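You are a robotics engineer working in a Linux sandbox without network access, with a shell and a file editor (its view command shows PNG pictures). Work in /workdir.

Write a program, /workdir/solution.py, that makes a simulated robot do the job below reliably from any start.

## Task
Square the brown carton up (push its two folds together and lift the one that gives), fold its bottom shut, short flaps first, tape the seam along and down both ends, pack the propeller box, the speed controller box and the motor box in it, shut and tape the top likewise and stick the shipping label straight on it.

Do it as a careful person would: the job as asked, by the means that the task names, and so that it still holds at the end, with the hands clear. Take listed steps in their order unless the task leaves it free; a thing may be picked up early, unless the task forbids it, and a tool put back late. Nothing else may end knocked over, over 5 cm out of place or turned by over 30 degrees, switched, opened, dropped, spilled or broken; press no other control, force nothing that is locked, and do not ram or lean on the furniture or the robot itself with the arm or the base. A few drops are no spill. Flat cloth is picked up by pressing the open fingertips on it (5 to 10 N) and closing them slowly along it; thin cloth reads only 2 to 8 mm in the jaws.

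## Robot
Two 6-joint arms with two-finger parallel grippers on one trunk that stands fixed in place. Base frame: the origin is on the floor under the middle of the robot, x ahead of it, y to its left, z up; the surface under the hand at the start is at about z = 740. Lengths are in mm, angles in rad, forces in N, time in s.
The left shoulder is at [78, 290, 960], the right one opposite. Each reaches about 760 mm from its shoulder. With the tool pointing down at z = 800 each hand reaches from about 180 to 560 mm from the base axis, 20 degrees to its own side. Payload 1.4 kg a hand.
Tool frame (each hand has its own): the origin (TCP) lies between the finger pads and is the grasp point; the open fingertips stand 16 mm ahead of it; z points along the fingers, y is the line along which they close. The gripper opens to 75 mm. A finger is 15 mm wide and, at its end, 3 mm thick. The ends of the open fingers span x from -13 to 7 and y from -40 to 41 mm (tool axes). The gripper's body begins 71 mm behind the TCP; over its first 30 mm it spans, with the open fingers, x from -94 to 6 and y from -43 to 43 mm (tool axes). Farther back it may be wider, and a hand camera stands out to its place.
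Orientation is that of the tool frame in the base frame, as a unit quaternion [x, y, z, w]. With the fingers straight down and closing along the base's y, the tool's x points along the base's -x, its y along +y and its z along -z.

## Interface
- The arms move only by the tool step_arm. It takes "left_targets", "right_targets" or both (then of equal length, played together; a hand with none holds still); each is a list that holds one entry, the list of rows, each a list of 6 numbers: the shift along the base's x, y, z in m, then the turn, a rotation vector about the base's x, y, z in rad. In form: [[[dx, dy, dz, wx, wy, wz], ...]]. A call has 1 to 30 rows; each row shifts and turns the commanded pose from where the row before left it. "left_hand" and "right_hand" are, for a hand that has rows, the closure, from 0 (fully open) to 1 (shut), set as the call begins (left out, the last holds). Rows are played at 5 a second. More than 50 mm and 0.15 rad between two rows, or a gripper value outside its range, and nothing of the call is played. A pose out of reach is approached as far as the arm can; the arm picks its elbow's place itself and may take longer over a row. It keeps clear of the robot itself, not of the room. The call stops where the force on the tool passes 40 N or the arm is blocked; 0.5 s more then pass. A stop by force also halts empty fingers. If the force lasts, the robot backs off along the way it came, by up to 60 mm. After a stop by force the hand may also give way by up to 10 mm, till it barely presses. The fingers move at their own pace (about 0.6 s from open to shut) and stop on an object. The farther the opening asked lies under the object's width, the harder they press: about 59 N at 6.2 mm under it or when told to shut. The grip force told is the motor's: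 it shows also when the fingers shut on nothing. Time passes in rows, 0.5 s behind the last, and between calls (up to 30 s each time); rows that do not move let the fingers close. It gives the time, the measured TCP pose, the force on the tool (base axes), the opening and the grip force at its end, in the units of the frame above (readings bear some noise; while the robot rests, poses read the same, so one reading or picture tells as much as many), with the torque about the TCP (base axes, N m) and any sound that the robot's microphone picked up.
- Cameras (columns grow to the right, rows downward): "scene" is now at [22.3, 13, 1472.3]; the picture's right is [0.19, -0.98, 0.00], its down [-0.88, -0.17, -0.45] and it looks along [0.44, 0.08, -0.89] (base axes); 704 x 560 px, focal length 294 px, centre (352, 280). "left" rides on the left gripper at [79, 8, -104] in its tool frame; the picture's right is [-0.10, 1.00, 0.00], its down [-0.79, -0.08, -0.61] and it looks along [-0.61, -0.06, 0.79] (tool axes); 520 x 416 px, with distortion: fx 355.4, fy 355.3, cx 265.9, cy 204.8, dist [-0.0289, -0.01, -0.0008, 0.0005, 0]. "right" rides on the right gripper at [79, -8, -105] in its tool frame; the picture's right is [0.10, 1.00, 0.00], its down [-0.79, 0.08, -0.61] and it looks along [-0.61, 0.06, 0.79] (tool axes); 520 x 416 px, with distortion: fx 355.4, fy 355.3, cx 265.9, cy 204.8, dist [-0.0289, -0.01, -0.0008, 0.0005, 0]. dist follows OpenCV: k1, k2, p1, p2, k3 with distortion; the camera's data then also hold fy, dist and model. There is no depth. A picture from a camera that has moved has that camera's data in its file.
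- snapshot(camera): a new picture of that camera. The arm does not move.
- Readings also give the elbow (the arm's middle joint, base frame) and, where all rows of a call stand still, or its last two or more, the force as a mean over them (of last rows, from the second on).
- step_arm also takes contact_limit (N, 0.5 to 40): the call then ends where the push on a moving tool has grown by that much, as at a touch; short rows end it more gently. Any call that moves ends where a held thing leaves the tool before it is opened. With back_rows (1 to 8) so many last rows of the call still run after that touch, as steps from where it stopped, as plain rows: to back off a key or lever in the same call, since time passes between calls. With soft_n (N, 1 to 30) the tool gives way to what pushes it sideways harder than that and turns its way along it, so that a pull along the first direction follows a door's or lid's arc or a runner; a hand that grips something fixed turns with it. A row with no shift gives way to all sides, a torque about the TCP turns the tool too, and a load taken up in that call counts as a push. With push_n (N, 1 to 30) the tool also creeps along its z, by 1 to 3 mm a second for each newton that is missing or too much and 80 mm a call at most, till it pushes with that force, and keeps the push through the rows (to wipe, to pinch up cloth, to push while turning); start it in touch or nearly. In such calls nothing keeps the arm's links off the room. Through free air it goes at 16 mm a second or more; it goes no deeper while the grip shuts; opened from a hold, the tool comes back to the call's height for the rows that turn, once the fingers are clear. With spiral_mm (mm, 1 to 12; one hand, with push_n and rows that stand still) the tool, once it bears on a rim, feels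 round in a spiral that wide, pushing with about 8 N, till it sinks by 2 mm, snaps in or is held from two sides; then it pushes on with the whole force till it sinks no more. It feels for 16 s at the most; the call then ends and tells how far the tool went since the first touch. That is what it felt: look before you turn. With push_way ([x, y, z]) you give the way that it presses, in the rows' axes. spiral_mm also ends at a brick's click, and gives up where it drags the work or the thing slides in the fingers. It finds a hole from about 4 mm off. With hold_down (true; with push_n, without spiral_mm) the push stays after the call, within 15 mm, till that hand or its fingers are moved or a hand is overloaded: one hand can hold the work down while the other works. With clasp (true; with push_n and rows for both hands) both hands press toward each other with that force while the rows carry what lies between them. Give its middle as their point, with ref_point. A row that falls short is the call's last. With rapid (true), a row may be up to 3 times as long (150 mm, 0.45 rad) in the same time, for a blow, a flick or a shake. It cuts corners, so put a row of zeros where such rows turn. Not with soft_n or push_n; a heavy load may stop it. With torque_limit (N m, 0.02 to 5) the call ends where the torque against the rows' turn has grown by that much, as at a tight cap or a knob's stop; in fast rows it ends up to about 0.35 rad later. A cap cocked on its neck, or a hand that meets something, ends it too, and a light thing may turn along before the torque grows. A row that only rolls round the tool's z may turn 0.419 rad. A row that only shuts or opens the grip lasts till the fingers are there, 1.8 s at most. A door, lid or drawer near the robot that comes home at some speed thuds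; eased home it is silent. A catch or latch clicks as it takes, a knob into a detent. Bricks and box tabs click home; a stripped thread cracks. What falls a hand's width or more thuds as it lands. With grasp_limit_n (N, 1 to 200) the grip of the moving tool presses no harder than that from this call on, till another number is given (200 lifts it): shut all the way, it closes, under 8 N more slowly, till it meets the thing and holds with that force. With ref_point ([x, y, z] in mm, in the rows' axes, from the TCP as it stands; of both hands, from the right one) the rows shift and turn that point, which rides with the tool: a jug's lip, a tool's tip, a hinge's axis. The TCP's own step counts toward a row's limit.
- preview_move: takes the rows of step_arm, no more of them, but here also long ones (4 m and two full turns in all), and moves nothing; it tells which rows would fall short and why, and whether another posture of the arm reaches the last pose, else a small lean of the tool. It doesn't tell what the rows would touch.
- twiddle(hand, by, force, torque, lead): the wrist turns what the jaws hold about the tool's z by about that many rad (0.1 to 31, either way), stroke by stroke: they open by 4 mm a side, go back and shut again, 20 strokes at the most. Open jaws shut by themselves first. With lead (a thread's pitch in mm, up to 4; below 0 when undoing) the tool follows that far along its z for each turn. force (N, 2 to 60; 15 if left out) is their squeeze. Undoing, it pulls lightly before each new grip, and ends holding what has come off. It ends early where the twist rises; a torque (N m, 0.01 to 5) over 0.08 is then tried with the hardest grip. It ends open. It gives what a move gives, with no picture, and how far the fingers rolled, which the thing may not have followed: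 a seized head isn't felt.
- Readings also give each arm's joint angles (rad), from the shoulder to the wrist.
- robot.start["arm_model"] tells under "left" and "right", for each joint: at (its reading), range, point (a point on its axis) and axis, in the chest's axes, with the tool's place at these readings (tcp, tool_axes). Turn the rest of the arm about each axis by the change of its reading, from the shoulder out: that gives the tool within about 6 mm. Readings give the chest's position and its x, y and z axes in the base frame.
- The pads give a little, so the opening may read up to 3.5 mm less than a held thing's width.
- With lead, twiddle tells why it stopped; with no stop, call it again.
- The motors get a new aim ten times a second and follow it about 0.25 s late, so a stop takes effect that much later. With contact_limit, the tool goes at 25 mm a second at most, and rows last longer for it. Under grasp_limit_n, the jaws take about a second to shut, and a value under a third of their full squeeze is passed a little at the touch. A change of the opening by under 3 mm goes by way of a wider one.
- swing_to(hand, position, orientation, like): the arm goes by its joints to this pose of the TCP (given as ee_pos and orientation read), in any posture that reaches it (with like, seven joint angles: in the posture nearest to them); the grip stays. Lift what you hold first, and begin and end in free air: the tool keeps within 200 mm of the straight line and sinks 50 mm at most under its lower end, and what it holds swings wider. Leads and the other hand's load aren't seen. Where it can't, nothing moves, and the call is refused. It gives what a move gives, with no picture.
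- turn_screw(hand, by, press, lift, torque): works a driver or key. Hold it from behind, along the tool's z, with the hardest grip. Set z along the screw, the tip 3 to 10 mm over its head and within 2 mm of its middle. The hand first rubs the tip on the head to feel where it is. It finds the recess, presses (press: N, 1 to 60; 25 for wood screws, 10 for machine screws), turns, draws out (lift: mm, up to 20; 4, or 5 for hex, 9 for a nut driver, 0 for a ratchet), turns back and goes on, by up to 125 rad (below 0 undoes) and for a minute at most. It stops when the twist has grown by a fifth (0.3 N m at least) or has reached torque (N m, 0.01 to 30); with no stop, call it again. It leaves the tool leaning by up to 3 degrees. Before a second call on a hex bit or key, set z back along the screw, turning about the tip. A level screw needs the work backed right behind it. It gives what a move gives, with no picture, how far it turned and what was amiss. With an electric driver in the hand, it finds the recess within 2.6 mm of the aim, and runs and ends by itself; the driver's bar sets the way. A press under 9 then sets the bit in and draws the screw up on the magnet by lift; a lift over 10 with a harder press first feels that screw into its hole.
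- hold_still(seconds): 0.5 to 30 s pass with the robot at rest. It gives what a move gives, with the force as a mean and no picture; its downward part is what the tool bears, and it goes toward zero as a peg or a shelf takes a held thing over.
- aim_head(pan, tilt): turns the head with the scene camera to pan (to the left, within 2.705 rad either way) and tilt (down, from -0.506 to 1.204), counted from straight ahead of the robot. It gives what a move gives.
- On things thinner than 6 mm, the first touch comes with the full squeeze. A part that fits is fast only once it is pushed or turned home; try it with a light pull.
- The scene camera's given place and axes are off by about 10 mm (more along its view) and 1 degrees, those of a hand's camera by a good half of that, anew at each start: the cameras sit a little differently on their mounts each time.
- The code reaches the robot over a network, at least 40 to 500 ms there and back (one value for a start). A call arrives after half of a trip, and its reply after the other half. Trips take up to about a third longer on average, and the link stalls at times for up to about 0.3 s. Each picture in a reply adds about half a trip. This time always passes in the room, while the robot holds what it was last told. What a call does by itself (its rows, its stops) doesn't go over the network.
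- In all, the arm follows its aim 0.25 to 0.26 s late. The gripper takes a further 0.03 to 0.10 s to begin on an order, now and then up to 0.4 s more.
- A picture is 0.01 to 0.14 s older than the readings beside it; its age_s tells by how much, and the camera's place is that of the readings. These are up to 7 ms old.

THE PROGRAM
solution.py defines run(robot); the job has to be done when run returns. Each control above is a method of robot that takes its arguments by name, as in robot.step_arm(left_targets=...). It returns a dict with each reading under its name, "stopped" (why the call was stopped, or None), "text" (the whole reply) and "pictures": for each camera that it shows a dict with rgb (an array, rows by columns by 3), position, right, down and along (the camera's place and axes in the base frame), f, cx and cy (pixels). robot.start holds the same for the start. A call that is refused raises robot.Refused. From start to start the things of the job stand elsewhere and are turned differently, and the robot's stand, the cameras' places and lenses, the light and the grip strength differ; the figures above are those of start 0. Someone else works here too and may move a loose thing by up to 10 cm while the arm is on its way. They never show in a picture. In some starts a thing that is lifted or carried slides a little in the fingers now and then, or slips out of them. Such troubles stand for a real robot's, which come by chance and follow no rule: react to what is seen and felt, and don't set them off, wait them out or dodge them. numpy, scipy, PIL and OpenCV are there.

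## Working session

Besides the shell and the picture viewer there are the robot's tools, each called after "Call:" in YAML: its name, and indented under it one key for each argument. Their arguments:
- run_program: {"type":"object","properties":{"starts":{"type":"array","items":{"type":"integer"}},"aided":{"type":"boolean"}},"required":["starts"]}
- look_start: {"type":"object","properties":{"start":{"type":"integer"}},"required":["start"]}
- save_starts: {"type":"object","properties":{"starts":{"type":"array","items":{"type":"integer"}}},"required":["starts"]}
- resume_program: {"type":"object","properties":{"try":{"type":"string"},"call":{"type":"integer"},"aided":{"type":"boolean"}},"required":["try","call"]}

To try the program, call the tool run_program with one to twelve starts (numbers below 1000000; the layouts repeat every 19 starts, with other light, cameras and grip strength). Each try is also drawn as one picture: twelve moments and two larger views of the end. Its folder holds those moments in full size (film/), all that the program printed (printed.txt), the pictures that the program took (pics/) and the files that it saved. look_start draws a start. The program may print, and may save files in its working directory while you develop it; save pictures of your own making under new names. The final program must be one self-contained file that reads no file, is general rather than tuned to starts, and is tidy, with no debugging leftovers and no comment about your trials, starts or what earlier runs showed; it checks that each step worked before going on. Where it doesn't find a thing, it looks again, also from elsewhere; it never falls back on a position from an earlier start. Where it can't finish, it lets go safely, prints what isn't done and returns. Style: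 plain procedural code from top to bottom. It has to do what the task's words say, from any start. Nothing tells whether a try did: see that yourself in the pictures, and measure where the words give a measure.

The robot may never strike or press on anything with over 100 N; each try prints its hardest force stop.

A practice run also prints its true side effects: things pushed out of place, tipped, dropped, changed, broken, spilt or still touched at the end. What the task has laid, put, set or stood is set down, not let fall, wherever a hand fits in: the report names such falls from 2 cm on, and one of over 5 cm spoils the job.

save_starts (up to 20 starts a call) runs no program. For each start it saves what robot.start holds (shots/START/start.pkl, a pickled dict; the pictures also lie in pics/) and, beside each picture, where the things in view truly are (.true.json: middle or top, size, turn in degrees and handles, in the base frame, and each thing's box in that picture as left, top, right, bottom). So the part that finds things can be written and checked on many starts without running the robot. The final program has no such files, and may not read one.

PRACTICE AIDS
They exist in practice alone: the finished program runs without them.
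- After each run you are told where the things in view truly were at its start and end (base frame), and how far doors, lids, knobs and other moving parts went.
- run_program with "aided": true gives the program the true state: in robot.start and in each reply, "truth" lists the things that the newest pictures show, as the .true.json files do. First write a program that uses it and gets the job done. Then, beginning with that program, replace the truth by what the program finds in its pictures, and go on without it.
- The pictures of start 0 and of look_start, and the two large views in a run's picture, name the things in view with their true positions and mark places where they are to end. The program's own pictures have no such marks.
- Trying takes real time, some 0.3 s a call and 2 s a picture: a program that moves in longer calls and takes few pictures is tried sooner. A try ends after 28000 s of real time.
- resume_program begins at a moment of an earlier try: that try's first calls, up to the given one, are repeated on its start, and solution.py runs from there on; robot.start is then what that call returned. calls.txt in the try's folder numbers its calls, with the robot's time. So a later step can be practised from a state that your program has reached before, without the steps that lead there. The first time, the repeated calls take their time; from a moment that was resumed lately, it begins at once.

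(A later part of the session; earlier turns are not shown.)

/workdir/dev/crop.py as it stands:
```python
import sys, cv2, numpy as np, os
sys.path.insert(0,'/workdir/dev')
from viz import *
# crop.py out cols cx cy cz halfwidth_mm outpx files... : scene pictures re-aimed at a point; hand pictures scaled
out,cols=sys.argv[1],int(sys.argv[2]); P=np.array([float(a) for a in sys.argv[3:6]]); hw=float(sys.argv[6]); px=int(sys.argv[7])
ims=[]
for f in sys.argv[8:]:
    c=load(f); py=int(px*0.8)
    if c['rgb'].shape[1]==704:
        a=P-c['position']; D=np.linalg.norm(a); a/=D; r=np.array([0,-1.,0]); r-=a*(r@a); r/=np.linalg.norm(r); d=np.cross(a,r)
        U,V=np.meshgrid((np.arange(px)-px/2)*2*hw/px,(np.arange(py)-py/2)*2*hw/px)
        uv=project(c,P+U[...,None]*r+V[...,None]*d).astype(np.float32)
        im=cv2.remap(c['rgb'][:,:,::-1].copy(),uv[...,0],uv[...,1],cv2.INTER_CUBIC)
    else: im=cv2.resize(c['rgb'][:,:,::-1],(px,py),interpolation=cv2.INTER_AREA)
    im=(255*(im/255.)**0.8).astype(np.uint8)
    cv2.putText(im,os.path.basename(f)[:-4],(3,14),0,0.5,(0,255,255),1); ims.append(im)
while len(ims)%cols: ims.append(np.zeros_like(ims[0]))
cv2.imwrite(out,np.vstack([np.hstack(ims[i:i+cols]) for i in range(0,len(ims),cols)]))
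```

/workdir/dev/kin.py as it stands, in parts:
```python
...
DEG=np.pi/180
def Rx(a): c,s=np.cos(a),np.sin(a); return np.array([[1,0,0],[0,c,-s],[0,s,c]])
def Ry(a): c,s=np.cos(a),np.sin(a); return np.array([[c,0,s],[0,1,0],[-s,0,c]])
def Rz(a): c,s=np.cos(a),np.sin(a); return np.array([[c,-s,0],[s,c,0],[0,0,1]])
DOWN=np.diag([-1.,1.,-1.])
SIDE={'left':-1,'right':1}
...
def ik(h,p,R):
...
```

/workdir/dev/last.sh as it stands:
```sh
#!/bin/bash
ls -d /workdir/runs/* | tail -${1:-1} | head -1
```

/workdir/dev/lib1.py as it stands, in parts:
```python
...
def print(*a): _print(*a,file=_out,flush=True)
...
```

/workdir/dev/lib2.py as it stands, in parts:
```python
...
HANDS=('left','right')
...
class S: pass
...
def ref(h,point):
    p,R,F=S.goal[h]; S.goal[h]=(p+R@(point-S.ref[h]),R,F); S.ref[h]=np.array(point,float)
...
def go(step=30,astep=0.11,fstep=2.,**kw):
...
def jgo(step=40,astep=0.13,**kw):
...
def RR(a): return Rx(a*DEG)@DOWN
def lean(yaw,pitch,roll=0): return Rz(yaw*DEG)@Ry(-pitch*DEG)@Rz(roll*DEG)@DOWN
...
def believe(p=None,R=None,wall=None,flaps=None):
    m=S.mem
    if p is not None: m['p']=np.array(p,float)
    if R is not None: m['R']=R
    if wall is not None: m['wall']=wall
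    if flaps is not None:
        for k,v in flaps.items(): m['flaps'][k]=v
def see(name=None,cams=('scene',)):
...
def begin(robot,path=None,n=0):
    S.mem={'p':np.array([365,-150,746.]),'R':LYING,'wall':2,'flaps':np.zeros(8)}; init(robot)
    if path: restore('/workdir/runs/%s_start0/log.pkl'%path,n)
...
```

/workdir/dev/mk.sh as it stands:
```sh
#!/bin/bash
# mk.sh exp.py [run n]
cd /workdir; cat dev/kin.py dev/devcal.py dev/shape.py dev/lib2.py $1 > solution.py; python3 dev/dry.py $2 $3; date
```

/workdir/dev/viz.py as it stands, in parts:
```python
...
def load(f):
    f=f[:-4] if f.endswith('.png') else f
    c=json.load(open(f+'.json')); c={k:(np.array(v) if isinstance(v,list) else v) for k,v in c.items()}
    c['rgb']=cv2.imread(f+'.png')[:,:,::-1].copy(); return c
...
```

View /workdir/start0/pics/000_scene.png

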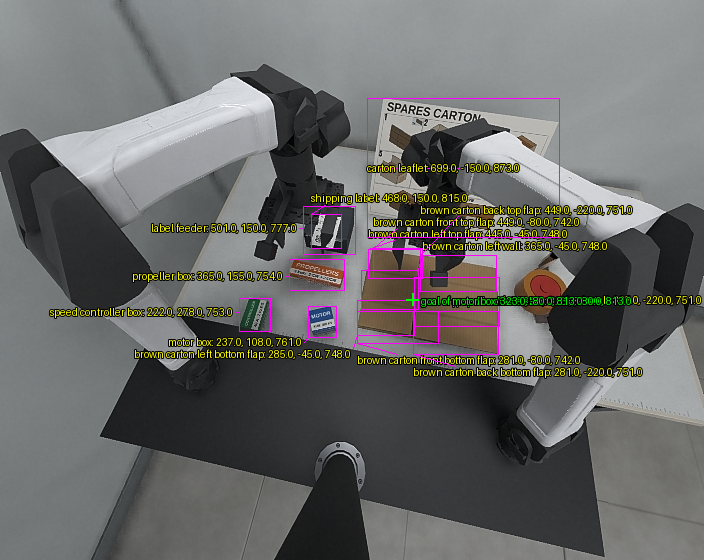

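View /workdir/runs/024_start0/c.png

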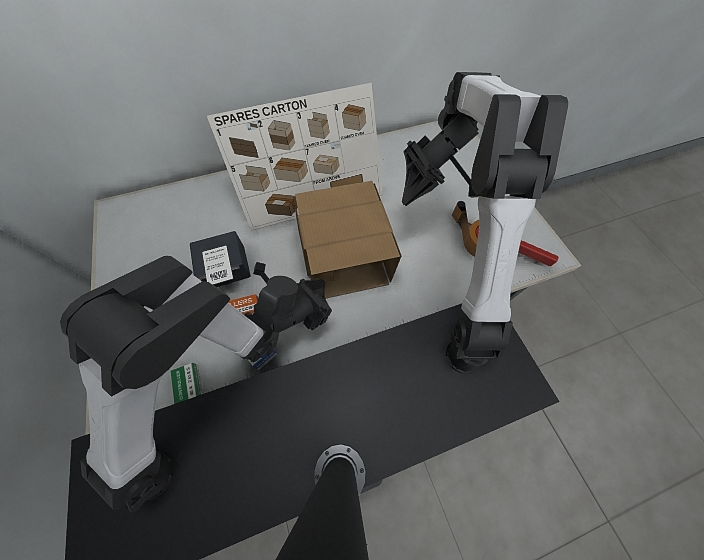

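```bash
cd /workdir; cat runs/024_start0/out.txt | cut -c1-200; python3 -c "
import json
d=json.load(open('shots/0/pics/000_scene.true.json'))
for t in d['things']: print(t)
print([k for k in d])
"
```

```text
  1    80  l [420. -50. 740.] e [ 0.9 -2.1  1.7] [-0.4  0.2  0. ] push [ 0.1 -1.3 -2.1] w0 
  1    80  r [ 421. -271.  883.] e [-0.5  0.8  1. ] [0.5 0.1 0.3] push [ 0.3  1.5 -5.4] w6 
  2    81  l [420. -50. 740.] e [ 1.6 -1.4  1.7] [-0.4  0.2  0.1] push [ 0.1 -0.3 -0.5] w0 
  2    81  r [ 421. -271.  883.] e [0.2 1.1 1.2] [ 0.7 -0.   0.3] push [ 0.2  1.4 -9.5] w6 
  3    83  l [370. -30. 830.] e [-1.5  1.6 -1.6] [-0.   0.5  0.2] push [ 0.1 -0.7 -0.6] w0 
    C: [ 420.5 -164.1  813.6] yaw 0.2 up [-0.1 -0.1 89.9] wall 88.3 flaps 0 -0 0 0 0? -0 0 0 res 0.7
  5    90  l [318. -26. 890.] e [ 0.3  1.4 -1.2] [ 0.5 -0.   0.5] push [-1.   1.7  1.4] w0 
  6    92  l [318. -26. 800.] e [ 1.7  0.6 -1.9] [ 0.7 -0.2  0.4] push [-1.8  2.5  2.4] w0 
  7    94  l [318. -56. 799.] e [2.9 0.3 1. ] [-0.   0.1  1. ] push [-1.3  1.6  1.4] w0 
    C: [ 420.5 -164.4  813.6] yaw 0.3 up [-0.1 -0.1 89.9] wall 88.1 flaps 0 -0 0 2 0? -0 0 0 res 0.7
 11   100  l [325. -85. 798.] e [1.6 4.1 0.5] [ 0.1 -0.1  1. ] push [ 2.8 -4.9 -2.6] w0 
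    C: [ 420.7 -167.2  813.4] yaw 0.3 up [-0.1  0.1 89.9] wall 85.8 flaps 0 -0 0 29 0? -0 0 0 res 0.6
 13   102  l [331. -95. 796.] e [0.7 6.5 1.9] [ 0.3 -0.4  1.3] push [ 6.6 -9.4 -6.3] w0 
    C: [ 420.7 -167.5  813.5] yaw 0.3 up [-0.1 -0.  89.9] wall 85.7 flaps -0 -0 0 40 0? -0 0 0 res 0.5
 16   106  l [322. -39. 801.] e [-4.8  1.  -3.2] [ 0.7  0.2 -0.2] push [-0.3  2.7  1.7] w0 
    C: [ 420.7 -167.5  813.5] yaw 0.3 up [-0.1 -0.  89.9] wall 85.7 flaps 0 -0 0 20 0? -0 0 0 res 0.5
 20   111  l [318. -58. 799.] e [ 0.2 -6.2  6.3] [-1.1 -0.6 -0.7] push [-0.9  1.2  1. ] w0 
    C: [ 420.7 -167.5  813.5] yaw 0.3 up [-0.1 -0.  89.9] wall 85.7 flaps 0 -0 0 20 0? -0 0 0 res 0.5
 24   116  l [325. -87. 797.] e [ 1.6 -1.4  5.4] [-0.6 -0.7  0.4] push [ 1.9 -2.4 -1.4] w0 
    C: [ 420.8 -167.4  813.5] yaw 0.3 up [-0.1 -0.  89.9] wall 85.7 flaps 0 -0 0 37 0? -0 0 0 res 0.6
 28   122  l [ 346. -109.  795.] e [0.6 5.4 1.6] [ 0.7 -0.5  1.5] push [ 8.  -9.2 -6.3] w0 
    C: [ 426.3 -171.2  813.5] yaw -1.3 up [-0.1  0.  89.9] wall 86.7 flaps -0 -0 0 57 0? -0 0 0 res 0.8
 32   127  l [ 382. -120.  795.] e [-5.9 -1.8 -3.8] [ 0.5  1.2 -0.9] push [ 3.  -0.5  0.1] w0 
    C: [ 430.7 -171.5  813.5] yaw -3.4 up [-0.2 -0.1 89.8] wall 87.2 flaps 0 -0 0 86 0? -0 0 0 res 0.5
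 35   132  l [335. -66. 799.] e [-3.4  1.9 -5. ] [ 0.9  0.3 -0.1] push [-0.3  1.5  1.2] w0 
    C: [ 431.5 -171.4  813.6] yaw -3.8 up [-0.1 -0.  89.9] wall 87.4 flaps 0 -0 0 46 0? -0 0 0 res 0.6
 39   137  l [342. -85. 798.] e [ 3.3 -5.8  7.9] [-1.3 -0.8  0. ] push [-1.4  1.9  1.5] w0 
    C: [ 431.5 -171.4  813.6] yaw -3.8 up [-0.1 -0.  89.9] wall 87.6 flaps 0 -0 0 46 0? -0 0 0 res 0.7
 43   142  l [ 361. -108.  797.] e [-0.4 -1.5  0.8] [-0.3  0.3 -0. ] push [ 1.  -0.1  0.5] w0 
    C: [ 431.5 -171.   813.5] yaw -3.8 up [-0.  0. 90.] wall 87.6 flaps 0 -0 0 68 0? -0 0 0 res 0.6
 47   147  l [ 389. -119.  796.] e [-3.6 -2.4 -1. ] [ 0.   0.7 -0.9] push [1.5 0.6 0.7] w0 
    C: [ 432.5 -170.7  813.5] yaw -4.3 up [-0.1  0.  89.9] wall 87.7 flaps 0 -0 0 93 0? -0 0 0 res 0.7
 51   152  l [ 420. -113.  797.] e [-5.3 -6.2 -0.3] [-0.5  0.7 -1.1] push [ 2.9  0.8 -0.3] w0 
    C: [ 434.5 -170.6  813.5] yaw -5.2 up [-0.1 -0.  89.9] wall 87.7 flaps 0 -0 0 118 0? -0 0 0 res 0.7
 54   157  l [352. -91. 797.] e [-4.3  1.2 -5.7] [ 1.   0.2 -0.3] push [0.5 0.9 0.6] w0 
    C: [ 434.8 -170.5  813.5] yaw -5.5 up [ 0.   0.1 89.9] wall 87.7 flaps 0 -0 0 66 0? -0 0 0 res 0.6
 56   160  r [ 421. -271.  883.] e [ 2.8 -4.5  1.3] [ 0.2 -0.6 -0.1] push [-0.1  2.3 -2.2] w6 
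 57   163  r [ 421. -311.  923.] e [-1.1 -0.9  1.3] [-0.  -0.2  0.4] push [ 0.3  0.4 -0.5] w6 
    C: [ 433.7 -171.   813.5] yaw -6.0 up [-0.  0. 90.] wall 87.0 flaps 0 -0 0 66 0? -0 0 0 res 0.6
{'name': 'brown carton', 'centre': [365.0, -80.0, 742.0], 'size': [210.0, 96.0, 4.0], 'yaw': -90.0, 'tilt': 0, 'foot_top_z': [740.0, 743.0]}
{'name': 'propeller box', 'centre': [365.0, 155.0, 754.0], 'size': [140.0, 44.0, 28.0], 'yaw': -93.0, 'tilt': 0, 'foot_top_z': [740.0, 768.0], 'box': [289, 259, 344, 290]}
{'name': 'brown carton inside', 'top': [323.0, -80.0, 813.0], 'size': [198.0, 128.0], 'yaw': -90.0}
{'name': 'speed controller box', 'centre': [222.0, 278.0, 753.0], 'size': [78.0, 50.0, 26.0], 'yaw': 2.0, 'tilt': 0, 'foot_top_z': [740.0, 766.0], 'box': [239, 298, 270, 331]}
{'name': 'motor box', 'centre': [237.0, 108.0, 761.0], 'size': [56.0, 56.0, 42.0], 'yaw': -65.0, 'tilt': 0, 'foot_top_z': [740.0, 782.0], 'box': [308, 306, 336, 337]}
{'name': 'shipping label', 'centre': [468.0, 150.0, 815.0], 'size': [60.0, 100.0, 0.0], 'yaw': -90.0, 'tilt': 0, 'foot_top_z': [814.0, 816.0], 'box': [311, 214, 341, 248]}
{'name': 'brown carton left bottom flap', 'centre': [285.0, -45.0, 748.0], 'handles': [[258.0, -67.0, 749.0]], 'moves': 'turns', 'axis': [0.0, -1.0, 0.03], 'pivot': [321.0, -45.0, 748.0], 'now': 0.0, 'shut_open': [90.0, 0.0], 'box': [357, 300, 414, 335]}
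{'name': 'brown carton left wall', 'centre': [365.0, -45.0, 748.0], 'moves': 'turns', 'axis': [-1.0, 0.0, 0.0], 'pivot': [365.0, -115.0, 749.0], 'now': 2.0, 'shut_open': [90.0, 0.0], 'box': [361, 270, 418, 309]}
{'name': 'brown carton front bottom flap', 'centre': [281.0, -80.0, 742.0], 'handles': [[254.0, -46.0, 742.0]], 'moves': 'turns', 'axis': [0.0, 1.0, 0.0], 'pivot': [317.0, -80.0, 742.0], 'now': 0.0, 'shut_open': [90.0, 0.0], 'box': [357, 311, 438, 343]}
{'name': 'brown carton left top flap', 'centre': [445.0, -45.0, 748.0], 'handles': [[472.0, -45.0, 748.0]], 'moves': 'turns', 'axis': [0.0, 1.0, -0.03], 'pivot': [409.0, -45.0, 748.0], 'now': 0.0, 'shut_open': [90.0, 0.0], 'box': [368, 249, 420, 278]}
{'name': 'brown carton front top flap', 'centre': [449.0, -80.0, 742.0], 'handles': [[476.0, -80.0, 742.0]], 'moves': 'turns', 'axis': [0.0, -1.0, 0.0], 'pivot': [413.0, -80.0, 742.0], 'now': 0.0, 'shut_open': [90.0, 0.0], 'box': [373, 248, 422, 278]}
{'name': 'brown carton back bottom flap', 'centre': [281.0, -220.0, 751.0], 'handles': [[254.0, -254.0, 751.0]], 'moves': 'turns', 'axis': [0.0, -1.0, 0.0], 'pivot': [317.0, -220.0, 751.0], 'now': 0.0, 'shut_open': [90.0, 0.0], 'box': [413, 311, 498, 354]}
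{'name': 'brown carton back wall', 'centre': [365.0, -220.0, 751.0], 'moves': 'turns', 'axis': [-1.0, 0.0, 0.0], 'pivot': [365.0, -325.0, 749.0], 'now': 178.0, 'shut_open': [90.0, 0.0], 'box': [414, 277, 499, 326]}
{'name': 'brown carton back top flap', 'centre': [449.0, -220.0, 751.0], 'handles': [[476.0, -220.0, 751.0]], 'moves': 'turns', 'axis': [0.0, 1.0, 0.0], 'pivot': [413.0, -220.0, 751.0], 'now': 0.0, 'shut_open': [90.0, 0.0], 'box': [420, 255, 496, 291]}
{'name': 'label feeder', 'centre': [501.0, 150.0, 777.0], 'size': [120.0, 118.0, 75.0], 'yaw': -90.0, 'tilt': 0, 'foot_top_z': [740.0, 815.0], 'box': [303, 206, 355, 254]}
{'name': 'carton leaflet', 'centre': [699.0, -150.0, 873.0], 'size': [420.0, 193.0, 265.0], 'yaw': -90.0, 'tilt': 0, 'foot_top_z': [740.0, 1005.0], 'box': [367, 98, 559, 237]}
['time_s', 'things']
```

```bash
cd /workdir
cat > dev/e14.py <<'E'
def run(robot):
    begin(robot,'022',40); X=S.mem['R'][:,0]; up=np.array([0,0,1.]); A=S.mem['p']-105*X-70*(np.cos(114.5*DEG)*X+np.sin(114.5*DEG)*up); L=S.goal['left'][0]
    def C(t,r=140): return A+(210+r*np.cos(t*DEG))*X+r*np.sin(t*DEG)*up
    def bel(t): believe(p=(A+C(t))/2,wall=t)
    go(right=(C(114),None,-6*up),left=(L,None,1.*X-2*up),step=8); go(left=(L,)); go(left=[(L-40*X+[-30,0,35],),(L-120*X+[-80,0,180],)]); see('a0')
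    for top in (135,148,158):
        for t in range(118,top,6): bel(t); go(right=(C(t),None,-np.interp(t,[115,135,160],[6,4.5,4])*up),step=8,still=0,quiet=True)
        bel(top); go(right=(C(top),None,-4.5*up),step=8,still=3); see('f%d'%top)
        bel(100); go(right=[(C(t),None,-np.interp(t,[90,115,135],[4,4,3])*up) for t in range(top-6,99,-6)],step=12); 
        rest=2+.6*(top-10); bel(rest); go(right=[(C(t),None,-3*up) for t in np.linspace(100,rest,4)],step=12); see(); go(right=(C(rest),)); go(right=(C(rest)+15*up,),still=4); see('b%d'%top)
        A=S.mem['p']-105*X-70*(np.cos(S.mem['wall']*DEG)*X+np.sin(S.mem['wall']*DEG)*up); t=S.mem['wall']
        if top<158:
            go(right=(C(t),),step=5); go(right=(C(t),None,-7*up)); go(right=[(C(u),None,-7*up+2*np.cos(u*DEG+.4)*-X) for u in np.linspace(t,114,6)],step=8); see()
    go(right=(C(90)+60*X+60*up,),step=12,still=3); see('c')
E
dev/mk.sh dev/e14.py 022 40
```

```text
call 1 {('l', 'label feeder'): (10, 'rail'), ('l', 'left wall'): (-1, 'rail')}
call 3 {('l', 'label feeder'): (-3, 'rail')}
call 14 {('r', 'back wall'): (-1, 'fin-1')}
call 27 {('r', 'back wall'): (-2, 'fin-1')}
   !! unreachable right -0.09 [-22.   43.7  63.1  93.1  49.5 -31.4] |  40    82  r [ 421. -328.  943.] e [ 19.2 -12.1 -15.9] [-2.8
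time 82
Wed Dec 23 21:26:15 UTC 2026
```

Call:
resume_program:
  try: "022_start0"
  call: 40
  aided: true

```text
start 0: the program ran to its end; ended at 168 s after 53 calls; force stops 0; side effects: none; picture: runs/025_start0/film.png
truly, at the start (base frame, mm): brown carton middle [365.0, -80.0, 742.0], turned -90.0 degrees; propeller box middle [365.0, 155.0, 754.0], turned -93.0 degrees; brown carton inside top [323.0, -80.0, 813.0], turned -90.0 degrees; speed controller box middle [222.0, 278.0, 753.0], turned 2.0 degrees; motor box middle [237.0, 108.0, 761.0], turned -65.0 degrees; shipping label middle [468.0, 150.0, 815.0], turned -90.0 degrees; brown carton left bottom flap middle [285.0, -45.0, 748.0], turned to 0.0 degrees (shut 90.0, open 0.0); brown carton left wall middle [365.0, -45.0, 748.0], turned to 2.0 degrees (shut 90.0, open 0.0); brown carton front bottom flap middle [281.0, -80.0, 742.0], turned to 0.0 degrees (shut 90.0, open 0.0); brown carton left top flap middle [445.0, -45.0, 748.0], turned to 0.0 degrees (shut 90.0, open 0.0); brown carton front top flap middle [449.0, -80.0, 742.0], turned to 0.0 degrees (shut 90.0, open 0.0); brown carton back bottom flap middle [281.0, -220.0, 751.0], turned to 0.0 degrees (shut 90.0, open 0.0); brown carton back wall middle [365.0, -220.0, 751.0], turned to 178.0 degrees (shut 90.0, open 0.0); brown carton back top flap middle [449.0, -220.0, 751.0], turned to 0.0 degrees (shut 90.0, open 0.0); label feeder middle [501.0, 150.0, 777.0], turned -90.0 degrees; carton leaflet middle [699.0, -150.0, 873.0], turned -90.0 degrees
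truly, at the end (base frame, mm): brown carton middle [423.0, -89.0, 742.0], turned -90.0 degrees; propeller box middle [365.0, 155.0, 754.0], turned -93.0 degrees; brown carton inside top [381.0, -88.0, 813.0], turned -90.0 degrees; speed controller box middle [222.0, 278.0, 753.0], turned 2.0 degrees; motor box middle [237.0, 108.0, 761.0], turned -65.0 degrees; shipping label middle [467.0, 151.0, 815.0], turned -91.0 degrees; brown carton left bottom flap middle [344.0, 22.0, 814.0], turned to -0.0 degrees (shut 90.0, open 0.0); brown carton right wall middle [422.0, -192.0, 814.0], turned to 92.6 degrees (shut 90.0, open 0.0); brown carton left wall middle [424.0, 21.0, 814.0], turned to 92.6 degrees (shut 90.0, open 0.0); brown carton back bottom flap middle [339.0, -81.0, 885.0], turned to 0.0 degrees (shut 90.0, open 0.0); brown carton right bottom flap middle [343.0, -192.0, 814.0], turned to -0.0 degrees (shut 90.0, open 0.0); brown carton right top flap middle [502.0, -193.0, 814.0], turned to -0.0 degrees (shut 90.0, open 0.0); brown carton back wall middle [423.0, -82.0, 885.0], turned to 87.4 degrees (shut 90.0, open 0.0); brown carton back top flap middle [507.0, -83.0, 885.0], turned to 0.0 degrees (shut 90.0, open 0.0); brown carton left top flap middle [504.0, 20.0, 814.0], turned to 0.6 degrees (shut 90.0, open 0.0); label feeder middle [500.0, 151.0, 777.0], turned -91.0 degrees
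truly, parts that move: brown carton left bottom flap turns from 90 (shut) to 0 (open) degrees: 0 at the start, 0 to 0 on the way, -0 at the end; brown carton left wall turns from 90 (shut) to 0 (open) degrees: 2 at the start, 2 to 135 on the way, 92.6 at the end; brown carton front bottom flap turns from 90 (shut) to 0 (open) degrees: 0 at the start, 0 to 0.1 on the way, 0.1 at the end; brown carton left top flap turns from 90 (shut) to 0 (open) degrees: 0 at the start, 0 to 0.6 on the way, 0.6 at the end; brown carton front top flap turns from 90 (shut) to 0 (open) degrees: 0 at the start, 0 to 0 on the way, 0 at the end; brown carton back bottom flap turns from 90 (shut) to 0 (open) degrees: 0 at the start, 0 to 0 on the way, 0 at the end; brown carton back wall turns from 90 (shut) to 0 (open) degrees: 178 at the start, 45 to 178 on the way, 87.4 at the end; brown carton back top flap turns from 90 (shut) to 0 (open) degrees: 0 at the start, 0 to 0 on the way, 0 at the end
```

```bash
cd /workdir; cut -c1-170 $(dev/last.sh)/out.txt
```

```text
  1    79  l [420. -50. 740.] e [ 0.9 -2.2  1.7] [-0.4  0.2 -0. ] push [ 0.1 -0.8 -2.2] w0 
  1    79  r [ 421. -211.  872.] e [-0.1  2.5  1.7] [ 1.   0.4 -0.4] push [-0.2 -0.2 -6.7] w6 
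  2    80  l [420. -50. 740.] e [ 1.6 -1.4  1.7] [-0.4  0.2  0.1] push [ 0.1 -0.3 -0.5] w0 
  3    83  l [340.  70. 922.] e [-1.2 -0.7  2.9] [-0.1 -0.5 -0.2] push [0.2 0.5 0.1] w0 
    C: [ 419.9 -133.5  807.5] yaw 0.5 up [-0.1 -0.  89.9] wall 114.6 flaps 0 -0 0 0 0? -0 0 0 res 0.5
  8    90  r [ 421. -169.  844.] e [-1.5 -1.4 -0.9] [ 0.4  0.8 -0.4] push [ 0.1  1.4 -5.8] w6 
    C: [ 419.5 -113.2  792.9] yaw 0.4 up [-0.  -0.  89.9] wall 135.0 flaps 0 -0 0 0 0? -0 0 0? res 0.5
 10    94  r [ 421. -232.  879.] e [ -0.6  -9.5 -13.7] [-2.8 -0.5  1.5] push [ 0.5  1.1 -0.9] w6 
 11    97  r [ 421. -300.  879.] e [ -0.1  -7.4 -10.4] [-2.2 -0.4  1.1] push [ 0.4  0.6 -0.5] w6 
    C: [ 420.  -165.8  813.6] yaw 0.5 up [-0.1 -0.  89.9] wall 87.4 flaps 0 -0 0 0 0? -0 0 0 res 0.7
 13    99  r [ 421. -300.  879.] e [-3.  -2.4 -2.7] [-0.3  0.6  0.8] push [1.  0.6 0.2] w6 
 14   101  r [ 421. -300.  894.] e [-1.9 -2.3 -2.2] [-0.3  0.1  0.7] push [0.6 0.6 0.2] w6 
    C: [ 420.  -165.8  813.6] yaw 0.5 up [-0.1 -0.  89.9] wall 87.4 flaps 0 -0 0 0 0? -0 0 0 res 0.7
 16   104  r [ 420. -274.  882.] e [ 0.4 -1.8 -3.9] [ 0.1  0.7 -0.1] push [ 0.2  0.7 -0.2] w6 
 17   106  r [ 420. -274.  882.] e [  3.7 -14.9 -19.3] [-4.7 -1.2  1. ] push [-0.3  1.3 -2.3] w6 
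 18   109  r [ 420. -211.  871.] e [ -1.1 -20.8 -30.4] [-5.7  0.2  0.9] push [-0.1  2.  -1.7] w6 
    C: [ 420.  -138.   809.2] yaw 0.5 up [ 0.  -0.1 89.9] wall 110.5 flaps 0 -0 0 0 0? -0 0 0 res 0.7
 25   119  r [ 420. -149.  818.] e [ -1.4 -15.2  -1.9] [-1.9  1.  -1.2] push [ 0.8  6.9 -8.4] w6 
    C: [420.5 -82.1 792.9] yaw 0.3 up [-0.  -0.1 89.9] wall 135.0 flaps 0 -0 0 0 0? -0 0 0? res 0.5
 27   124  r [ 420. -243.  880.] e [ -1.3  -8.8 -12.6] [-2.7 -0.5  1.3] push [ 0.3  1.  -1. ] w6 
 28   126  r [ 420. -280.  881.] e [-0.7 -7.7 -9.5] [-1.9 -0.5  1.3] push [ 0.5  1.1 -1.1] w6 
    C: [ 420.6 -127.4  813.7] yaw 0.3 up [-0.  0. 90.] wall 91.3 flaps 0 -0 0 0 0? -0 0 0 res 0.6
 30   129  r [ 420. -280.  881.] e [-2.6 -3.5 -3.3] [-0.3  0.4  0.9] push [ 1.   1.1 -0.1] w6 
 31   131  r [ 420. -280.  896.] e [-1.2 -3.5 -1.4] [-0.2  0.1  0.9] push [ 0.9  1.1 -0.5] w6 
    C: [ 420.6 -127.4  813.7] yaw 0.3 up [ 0.  0. 90.] wall 91.3 flaps 0? -0 0 0 0? -0 0 0 res 0.5
 33   135  r [ 421. -231.  882.] e [-0.1 -2.1 -2.9] [ 0.2  0.5 -0.5] push [-0.2  1.4 -0.9] w6 
 34   137  r [ 421. -231.  882.] e [  1.9 -14.3 -20.2] [-5.1 -0.9  0.6] push [-0.5  1.1 -1.8] w6 
 35   140  r [ 421. -177.  871.] e [ -2.  -19.3 -29.7] [-5.7  0.4  0.6] push [-0.2  1.5 -1.6] w6 
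    C: [ 420.5 -103.6  808.8] yaw 0.3 up [-0.  0. 90.] wall 111.2 flaps 0 -0 0 0 0? -0 0 0 res 0.5
 44   152  r [ 421. -104.  797.] e [  1.  -17.4  18.8] [-0.2  1.7 -2.2] push [  2.5  11.5 -14.5] w6 
    C: [424.  -40.5 792.9] yaw 0.0 up [-0.  -0.1 89.9] wall 135.0 flaps 0 -0 0 0 0? -0 0 0? res 0.4
 46   158  r [ 421. -200.  879.] e [ -3.2  -7.7 -14.5] [-2.2  0.3  0.9] push [ 0.2  1.1 -1.4] w6 
 47   160  r [ 421. -232.  882.] e [-1.1 -7.  -9.5] [-2.3 -0.3  1.2] push [ 0.5  0.7 -0.5] w6 
    C: [423.1 -85.5 813.7] yaw -0.5 up [ 0.  0. 90.] wall 92.6 flaps 0 -0 0 -0 0? -0 0 1 res 0.6
 49   162  r [ 421. -232.  882.] e [-1.3 -2.4 -3.5] [-0.3 -0.1  0.9] push [0.6 0.6 0.4] w6 
 50   164  r [ 421. -232.  897.] e [-0.7 -2.9 -1.4] [-0.2 -0.1  0.8] push [ 0.7  1.  -0.4] w6 
    C: [423.1 -85.5 813.7] yaw -0.5 up [ 0.  0. 90.] wall 92.6 flaps 0 -0 0 -0 0? -0 0 1 res 0.6
 52   167  r [ 424. -254.  941.] e [-2.1 -0.8 -2. ] [0.2 0.3 0.6] push [ 0.5  0.4 -0. ] w6 
    C: [423.1 -85.5 813.7] yaw -0.5 up [ 0.  0. 90.] wall 92.6 flaps 0 -0 0 -0 0? -0 0 1 res 0.6
```

```bash
cd /workdir
cat > /tmp/r1.py <<'E'
import sys; sys.path.insert(0,'/workdir/dev')
exec(open('/workdir/dev/kin.py').read())
def tool(h,c,yaw,th,lam,flip):
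    s=SIDE[h]; Y=Rz(yaw*DEG); n=np.array([0,s*1.,0])   # inward
    d=Ry(-th*DEG)@np.array([0,0,-1.]); z=d*np.cos(lam*DEG)+n*np.sin(lam*DEG); x=(n*np.cos(lam*DEG)-d*np.sin(lam*DEG))*flip
    R=Y@np.c_[x,np.cross(z,x),z]; return c-Y@n*108.6-R@[0,0,16],R
for c,yaw in (((420,-166,850),0),((420,-166,850),-20),((400,-80,850),0)):
    print(c,yaw)
    for lam in (30,40,50,60,70,80):
        row=''
        for h in SIDE:
            for flip in (1,-1):
                row+=' |%s%+d '%(h[0],flip)+''.join((lambda m:'#' if m>.15 else '+' if m>0.02 else '.')(ik(h,*tool(h,np.array(c,float),yaw,th,lam,flip))[1]) for th in range(-60,141,10))
        print(lam,row)
print('        '+''.join('0' if t==0 else '9' if t==90 else ' ' for t in range(-60,141,10)))
E
python3 /tmp/r1.py
```

```text
(420, -166, 850) 0
30  |l+1 ...........++#....... |l-1 ....+##########...... |r+1 ....+#########....... |r-1 ....+########........
40  |l+1 ...........+##....... |l-1 ...+##########+...... |r+1 ....+#########+...... |r-1 ....+#########.......
50  |l+1 ..........++##....... |l-1 ..+###########....... |r+1 ....+##########...... |r-1 .....#++++..++.......
60  |l+1 ...........+##....... |l-1 +############+....... |r+1 .....+#######++...... |r-1 .....................
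70  |l+1 ...........+##+...... |l-1 #############+....... |r+1 ......++#####+....... |r-1 .....................
80  |l+1 ............+#++..... |l-1 ############+........ |r+1 ..................... |r-1 .....................
(420, -166, 850) -20
30  |l+1 ......#########...... |l-1 ......+#######+...... |r+1 ..+########++........ |r-1 ...########+.........
40  |l+1 .....+#########...... |l-1 ......########+...... |r+1 ..+#########+........ |r-1 ...########+.........
50  |l+1 .....+#########+..... |l-1 ......########+...... |r+1 .+###########........ |r-1 ..+########+.........
60  |l+1 .....###########..... |l-1 .....+#########...... |r+1 .+###########+....... |r-1 ..+########++........
70  |l+1 ....+###########+.... |l-1 .....##########+..... |r+1 .+############....... |r-1 ..+##########........
80  |l+1 ...++++##########+... |l-1 ....++#########+..... |r+1 ++#######+++++....... |r-1 ...++................
(400, -80, 850) 0
30  |l+1 ...+++++++++#+....... |l-1 ...+##########....... |r+1 ...+#########........ |r-1 ....########+........
40  |l+1 ..#++++++++##........ |l-1 ...##########+....... |r+1 ...+#########+....... |r-1 ...+########+........
50  |l+1 .#++++++++###........ |l-1 ..###########........ |r+1 ...###########....... |r-1 ...+#########........
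60  |l+1 ++.....+++###+....... |l-1 .############........ |r+1 ...###########+...... |r-1 ...+#########+.......
70  |l+1 .........++##+....... |l-1 +###########+........ |r+1 ...+#########++...... |r-1 ....##++++..++.......
80  |l+1 ...........+++....... |l-1 ++#########+......... |r+1 ...++#####++++....... |r-1 .....................
              0        9     
```

```bash
cd /workdir; cat > /tmp/r2.py <<'E'
exec(open('/workdir/dev/kin.py').read())
ROLLER=np.array([143,-50,0.]); HANDLE=np.array([-38,-16.5,0.])
def upright(lam,yaw=0): return Rz(yaw*DEG)@Rx(-lam*DEG)@np.array([[0,0,-1],[0,-1,0],[-1,0,0.]]).T
def m(c,yaw,s,dz,lam,kap):
    G=upright(lam,yaw); Rg=Ry(-kap*DEG)@Rz(np.pi)@DOWN; r=np.array(c)+Rz(yaw*DEG)@[0,s,dz]
    return ik('right',r+G@(HANDLE-ROLLER),G@Rg)[1]
print(upright(0), upright(30)@(HANDLE-ROLLER))
path=[(-120,-55,-20),(-120,0,-20),(-105,12,0),(0,12,10),(105,12,30),(120,0,55),(120,-55,55),(120,-55,35)]
for z in (911,843):
  for kap in (0,10,20):
    print('z',z,'kap',kap,' yaw -10..40; rows x, cols y=-320..0')
    for x in (340,380,420,460):
        print(x,' | '.join(''.join((lambda m:'#' if m>.15 else '+' if m>0.02 else '.')(min(m((x,y,z),yaw,*p,kap) for p in path)) for y in range(-320,1,40)) for yaw in range(-10,41,10)))
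E
python3 /tmp/r2.py; ls runs/015_start0 runs/018_start0
```

```text
[[ 0.  0. -1.]
 [ 0. -1.  0.]
 [-1.  0.  0.]] [  0.          61.48814897 173.50059808]
z 911 kap 0  yaw -10..40; rows x, cols y=-320..0
340 ##++++++. | ####+++++ | ######+++ | +######## | .+####### | ..++#####
380 ###++++.. | #####+++. | ######### | +######## | .+####### | ..+######
420 ####+++.. | ########. | ######### | ######### | .+####### | ..+######
460 ######... | #######+. | ######### | ######### | +######## | ..+######
z 911 kap 10  yaw -10..40; rows x, cols y=-320..0
340 #++++.... | ###++++.. | ########. | ######### | +######## | ++#######
380 ###++.... | #######.. | ########. | ######### | +######## | .+#######
420 #####.... | ######+.. | ########. | ######### | +######## | .+#######
460 #####.... | ######+.. | ########. | ######### | ######### | ++#######
z 911 kap 20  yaw -10..40; rows x, cols y=-320..0
340 ##+...... | ####..... | ######... | #######+. | ######### | .########
380 ###...... | ####+.... | ######... | ########. | ######### | .########
420 ###...... | #####.... | ######+.. | ########. | ######### | .+#######
460 ###...... | #####.... | ######... | ########. | +######## | ..+######
z 843 kap 0  yaw -10..40; rows x, cols y=-320..0
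340 ++....... | .++...... | ..+++.... | ...++++++ | .....+#++ | ......+##
380 ++....... | ++++..... | ..+++++++ | ...+##+++ | ....++### | ......+##
420 #+++..... | +##+++++. | .++##++++ | ...+##### | ....++### | ......+##
460 ##+++++.. | ####++++. | .+####### | ..++##### | ....+#### | .....++##
z 843 kap 10  yaw -10..40; rows x, cols y=-320..0
340 #++...... | ###++.... | #####++++ | +######## | .+####### | ...+#####
380 ###+..... | ####+++.. | ########+ | +######## | .+####### | ...+#####
420 ####++... | #######.. | ########+ | ######### | .+####### | ..+######
460 #####+... | #######.. | ########. | ######### | ++####### | ..+######
z 843 kap 20  yaw -10..40; rows x, cols y=-320..0
340 ###...... | #####.... | ######+.. | ########. | +######## | ++#######
380 ####..... | #####.... | #######.. | ########+ | +######## | .+#######
420 ####..... | #####.... | #######.. | ########+ | ######### | .+#######
460 ###+..... | #####.... | #######.. | ########+ | ######### | .+#######
runs/015_start0:
a0.json
a0.png
a1.json
a1.png
b190.json
b190.png
b220.json
b220.png
b250.json
b250.png
b280.json
b280.png
c0.json
c0.png
c1.json
c1.png
c2.json
c2.png
calls.txt
film
film.png
grasp0.json
grasp0.png
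grasp1.json
grasp1.png
la0.json
la0.png
la1.json
la1.png
lb190.json
lb190.png
lb220.json
lb220.png
lb250.json
lb250.png
lb280.json
lb280.png
lc0.json
lc0.png
lc1.json
lc1.png
lc2.json
lc2.png
log.pkl
out.txt
pics
printed.txt
solution.py

runs/018_start0:
a0.json
a0.png
a1.json
a1.png
a2.json
a2.png
a3.json
a3.png
calls.txt
film
film.png
l0.json
l0.png
l1.json
l1.png
l2.json
l2.png
l3.json
l3.png
log.pkl
m0.json
m0.png
m1.json
m1.png
m2.json
m2.png
m3.json
m3.png
n0.json
n0.png
n1.json
n1.png
n2.json
n2.png
n3.json
n3.png
out.txt
pics
printed.txt
solution.py
```

```bash
cd /workdir; cat >> dev/lib2.py <<'E'
UP=np.array([0,0,1.])
def yawof(R):
    X=R[:,0]*(1 if R[1,0]<0 else -1); return np.arctan2(X[0],-X[1])/DEG
def sidetool(h,yaw,th,lam,flip):
    n=np.array([0,SIDE[h]*1.,0]); d=Ry(-th*DEG)@-UP; z=d*np.cos(lam*DEG)+n*np.sin(lam*DEG); x=(n*np.cos(lam*DEG)-d*np.sin(lam*DEG))*flip
    return Rz(yaw*DEG)@np.c_[x,np.cross(z,x),z]
def turn(c1,yaw1,off,lift,F=6,name='t'):
    """quarter turn about +y; off: grip point from the middle (x ahead, z up) before the turn"""
    m=S.mem; c0,R0=m['p'].copy(),m['R']; y0=yawof(R0); ref('left',np.array([-8,0,16.])); ref('right',np.array([7,0,16.])); c1=np.array(c1,float)
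    def body(t,dz=0):
        u=np.clip(t/90,0,1); yaw=y0+(yaw1-y0)*u*u; c=c0+(c1-c0)*u; c[2]=np.interp(t,[0,10,30,50,75,90],[c0[2],*lift,c1[2]])+dz
        return c,yaw,Rz(yaw*DEG)@Ry(t*DEG)
    def pose(h,t,out=0,f=0,dz=0,fz=0):
        c,yaw,Q=body(t,dz); n=Q[:,1]*SIDE[h]
        R=sidetool(h,yaw,78-t,48,1) if h=='right' else sidetool(h,yaw,40-t*.5,52,-1)
        return c+Q@[off[0],0,off[1]]-(108.6+out)*n,R,f*n+fz*UP
    def both(*a,**k): return {h:pose(h,*a,**k) for h in HANDS}
    def bel(t): c,yaw,Q=body(t); believe(p=c,R=Q@Rz(-y0*DEG)@R0)
    jgo(**both(0,45,dz=70),left_hand=1,right_hand=0.15); go(**both(0,12),step=20,still=2)
    go(**both(0,0,1),step=4,still=2); go(**both(0,0,F),still=2); see(name+'0')
    for a,b in ((0,30),(30,60),(60,90)):
        bel(b); go(**{h:[pose(h,t,0,F,dz=8*(t>0),fz=.4) for t in range(a+10,b+1,10)] for h in HANDS},step=12,astep=.06,still=2); see(name+str(b))
    go(**both(90,0,F,fz=-1),step=4,still=2); see(); go(**both(90,0,0)); go(**both(90,15),step=6); see(name+'e')
E
cat > dev/e15.py <<'E'
def run(robot):
    begin(robot,'025',15)
    go(right=(S.goal['right'][0]+[0,-70,50],))
    turn([420,-150,859.6],8,(0,15),(845,885,895,890))
    go(left=(S.goal['left'][0]+[0,50,100],),right=(S.goal['right'][0]+[0,-50,100],)); see('c')
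E
dev/mk.sh dev/e15.py 025 15
```

```text
ROW TOO LONG
ROW TOO LONG
   !! unreachable right -0.25 [-27.   50.5  51.1 102.1  51.5 -37.3] |   1     2  r [ 421. -370.  944.] e [ 47.  -28.6 -32.3] [ -7.
   !! unreachable right -0.01 [-15.9  57.9  66.   88.3  51.1  58.9] |   8    23  l [420. -40. 868.] e [ -1.8 -22.7  12. ] [-5.1 -1
   !! unreachable right -0.03 [-17.6  60.7  62.6  89.8  52.6  57. ] |  11    29  l [418. -26. 860.] e [-6.   3.   2.5] [-0.2  0.3 
   !! unreachable right -0.55 [-23.5  64.5  32.7 119.4  56.1  51.2] |  12    31  l [418.  24. 960.] e [-0.1 -0.6 12.6] [-1.  -1.2 
time 31
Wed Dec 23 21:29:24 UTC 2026
```

```bash
cd /workdir; sed -i 's/78-t,48,1/80-t*.95,45,1/' dev/lib2.py
cat > dev/e15.py <<'E'
def run(robot):
    begin(robot,'025',15)
    go(right=(S.goal['right'][0]+[10,-60,20],Ry(-15*DEG)@RR(40)))
    turn([420,-150,859.6],8,(0,15),(845,885,895,890))
    jgo(left=([400,60,980],lean(-30,35)),right=([440,-380,980],lean(10,35))); see('c')
E
dev/mk.sh dev/e15.py 025 15
```

```text
time 34
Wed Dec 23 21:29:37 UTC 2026
```

Call:
resume_program:
  try: "025_start0"
  call: 55
  aided: true

```text
start 0: the program ran to its end; ended at 140 s after 19 calls; force stops 0; side effects: none; picture: runs/026_start0/film.png
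truly, at the start (base frame, mm): brown carton middle [365.0, -80.0, 742.0], turned -90.0 degrees; propeller box middle [365.0, 155.0, 754.0], turned -93.0 degrees; brown carton inside top [323.0, -80.0, 813.0], turned -90.0 degrees; speed controller box middle [222.0, 278.0, 753.0], turned 2.0 degrees; motor box middle [237.0, 108.0, 761.0], turned -65.0 degrees; shipping label middle [468.0, 150.0, 815.0], turned -90.0 degrees; brown carton left bottom flap middle [285.0, -45.0, 748.0], turned to 0.0 degrees (shut 90.0, open 0.0); brown carton left wall middle [365.0, -45.0, 748.0], turned to 2.0 degrees (shut 90.0, open 0.0); brown carton front bottom flap middle [281.0, -80.0, 742.0], turned to 0.0 degrees (shut 90.0, open 0.0); brown carton left top flap middle [445.0, -45.0, 748.0], turned to 0.0 degrees (shut 90.0, open 0.0); brown carton front top flap middle [449.0, -80.0, 742.0], turned to 0.0 degrees (shut 90.0, open 0.0); brown carton back bottom flap middle [281.0, -220.0, 751.0], turned to 0.0 degrees (shut 90.0, open 0.0); brown carton back wall middle [365.0, -220.0, 751.0], turned to 178.0 degrees (shut 90.0, open 0.0); brown carton back top flap middle [449.0, -220.0, 751.0], turned to 0.0 degrees (shut 90.0, open 0.0); label feeder middle [501.0, 150.0, 777.0], turned -90.0 degrees; carton leaflet middle [699.0, -150.0, 873.0], turned -90.0 degrees
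truly, at the end (base frame, mm): brown carton middle [376.0, -175.0, 859.0], turned -41.0 degrees; propeller box middle [365.0, 155.0, 754.0], turned -93.0 degrees; brown carton inside top [422.0, -121.0, 901.0], turned -41.0 degrees; speed controller box middle [222.0, 278.0, 753.0], turned 2.0 degrees; motor box middle [237.0, 108.0, 761.0], turned -65.0 degrees; shipping label middle [467.0, 151.0, 815.0], turned -91.0 degrees; brown carton left bottom flap middle [364.0, -83.0, 939.0], turned to 0.0 degrees (shut 90.0, open 0.0); brown carton right bottom flap middle [524.0, -224.0, 939.0], turned to 0.2 degrees (shut 90.0, open 0.0); brown carton left wall middle [364.0, -83.0, 859.0], turned to 57.8 degrees (shut 90.0, open 0.0); brown carton front bottom flap middle [376.0, -175.0, 943.0], turned to 0.0 degrees (shut 90.0, open 0.0); brown carton right wall middle [524.0, -224.0, 859.0], turned to 57.8 degrees (shut 90.0, open 0.0); brown carton back bottom flap middle [512.0, -131.0, 943.0], turned to 0.0 degrees (shut 90.0, open 0.0); label feeder middle [500.0, 151.0, 777.0], turned -91.0 degrees; brown carton left top flap middle [364.0, -83.0, 779.0], turned to 0.0 degrees (shut 90.0, open 0.0); brown carton back wall middle [512.0, -131.0, 859.0], turned to 122.2 degrees (shut 90.0, open 0.0); brown carton right top flap middle [524.0, -224.0, 779.0], turned to -0.0 degrees (shut 90.0, open 0.0)
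truly, parts that move: brown carton left bottom flap turns from 90 (shut) to 0 (open) degrees: 0 at the start, 0 to 0 on the way, 0 at the end; brown carton left wall turns from 90 (shut) to 0 (open) degrees: 2 at the start, 2 to 135 on the way, 57.8 at the end; brown carton front bottom flap turns from 90 (shut) to 0 (open) degrees: 0 at the start, 0 to 0 on the way, 0 at the end; brown carton left top flap turns from 90 (shut) to 0 (open) degrees: 0 at the start, 0 to 0 on the way, 0 at the end; brown carton front top flap turns from 90 (shut) to 0 (open) degrees: 0 at the start, 0 to 0.2 on the way, -0 at the end; brown carton back bottom flap turns from 90 (shut) to 0 (open) degrees: 0 at the start, 0 to 0 on the way, 0 at the end; brown carton back wall turns from 90 (shut) to 0 (open) degrees: 178 at the start, 45 to 178 on the way, 122.2 at the end; brown carton back top flap turns from 90 (shut) to 0 (open) degrees: 0 at the start, 0 to 0.4 on the way, 0.4 at the end
```

```bash
cd /workdir; d=$(dev/last.sh); cut -c1-170 $d/out.txt; python3 dev/crop.py /tmp/m.png 3 420 -150 860 260 400 $d/t0.png $d/t30.png $d/t60.png $d/t90.png $d/te.png $d/c.png
```

```text
  1   103  r [ 431. -360.  914.] e [ 0.4 -4.1 -3.7] [-0.3 -0.2  0.4] push [ 0.3  1.2 -0.3] w6 
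  2   108  l [419. -12. 899.] e [-0.6  1.  -0. ] [0.4 0.1 0.3] push [ 0.2 -0.   0.2] w0 
  2   108  r [ 421. -319.  899.] e [-2.8 -0.3 -2.1] [0.4 0.7 0. ] push [3.4 1.1 2.4] w64 
  3   111  l [419. -45. 829.] e [1.  1.3 0.2] [0.1 0.4 0.6] push [ 0.3 -0.6 -0.1] w0 
  3   111  r [ 421. -286.  829.] e [-2.6 -1.  -1.8] [ 0.5  0.8 -0.2] push [2.  1.7 1. ] w64 
  4   113  l [419. -57. 829.] e [ 0.8 -2.3  4.7] [-0.4 -0.3  0.1] push [ 0.1 -0.6  0. ] w0 
  4   113  r [ 421. -274.  829.] e [-4.2  0.6 -1.9] [ 1.   1.4 -0.1] push [1.6 2.3 0.6] w64 
  5   115  l [419. -57. 829.] e [ 1.2 -3.1  5.6] [-0.5 -0.4  0.3] push [-0.6 -4.5  0.8] w0 
  5   115  r [ 421. -274.  829.] e [-4.9  1.9 -1.8] [1.3 1.7 0.1] push [1.3 6.7 0.7] w64 
    C: [ 419.7 -167.   813.7] yaw 0.3 up [ 0.1 -0.  89.9] wall 88.0 flaps 0 -0 0 0 0? -0 0 0 res 0.5
  7   119  l [425. -52. 906.] e [-5.5 -3.3 -5.1] [ 0.3  0.8 -0.4] push [-1.  -2.6  3.2] w0 
  7   119  r [ 430. -269.  906.] e [-2.2  0.3  2.3] [ 1.2 -0.1  0.6] push [ 2.3  7.3 -0.5] w64 
    C: [ 417.9 -162.7  887.9] yaw 3.0 up [  3.4 -16.9  72.7] wall 84.3 flaps 0? -0 0 0 0 -0 0 0 res 0.5
  9   123  l [426. -46. 908.] e [ -7.7 -16.7  12.6] [-2.8 -0.7 -2.9] push [ 1.1 -2.3  0.4] w0 
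  9   123  r [ 440. -263.  908.] e [-6.1 11.7  7.6] [3.2 2.3 0.5] push [ 0.9  2.7 -0.6] w64 
    C: [ 426.5 -157.3  882.4] yaw 32.0 up [ -5.2 -81.3  -7. ] wall 60.0 flaps 0 -0 0 0 0 -0 0? 0 res 0.5
 11   126  l [420. -40. 868.] e [ -0.7 -25.3  22.5] [-4.8 -3.2 -3.2] push [0.3 0.7 0.6] w0 
 11   126  r [ 450. -255.  868.] e [-1.8 14.5 12.8] [ 3.2  1.6 -0.6] push [-0.6  1.8 -0.9] w64 
    C: [ 443.9 -155.3  859. ] yaw 49.9 up [  0.  -89.9   0. ] wall 56.2 flaps 0 0 0 0 0 -0 0? 0 res 0.5
 13   129  l [420. -40. 860.] e [ -3.1 -22.6  15. ] [-4.1 -2.  -3.1] push [ 0.5  0.1 -0.4] w0 
 13   129  r [ 450. -255.  860.] e [-4.6 13.5  4.3] [2.2 1.9 0.1] push [-0.5  1.3 -0.4] w64 
    C: [ 444.  -153.9  859. ] yaw 49.4 up [ -0.  -89.9   0.1] wall 57.1 flaps 0 0 0 0 -0 -0 0? 0 res 0.7
 15   132  l [420. -40. 860.] e [ 0.8 -3.7  1.3] [-0.6 -0.5 -0. ] push [-0.6  1.7  0.8] w0 
 15   132  r [ 450. -255.  860.] e [-5.8  2.8 -4.1] [0.1 1.7 0. ] push [ 0.5 -0.9  0.9] w64 
 16   133  l [418. -26. 860.] e [-1.8 -0.3 -4.9] [ 0.4  0.4 -0.3] push [-0.1  0.9  1.3] w0 
 16   133  r [ 452. -270.  860.] e [-1.  -0.3  2. ] [-0.1 -0.3  0.3] push [ 0.2  0.1 -0.2] w64 
    C: [ 444.  -153.3  859. ] yaw 49.2 up [ -0. -90.   0.] wall 57.8 flaps 0 0 0? 0 -0 -0 0 0 res 0.6
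 18   139  l [400.  60. 980.] e [0.1 0.4 1. ] [-0.2 -0.   0.2] push [ 0.1 -0.3 -0.4] w0 
 18   139  r [ 440. -380.  980.] e [-0.6 -2.   0.2] [-0.5  0.  -0.1] push [ 0.1  0.3 -0.1] w64 
    C: [ 444.  -153.3  859. ] yaw 49.2 up [  0. -90.  -0.] wall 57.8 flaps 0 0 0 0 -0? -0 0? 0 res 0.5
```

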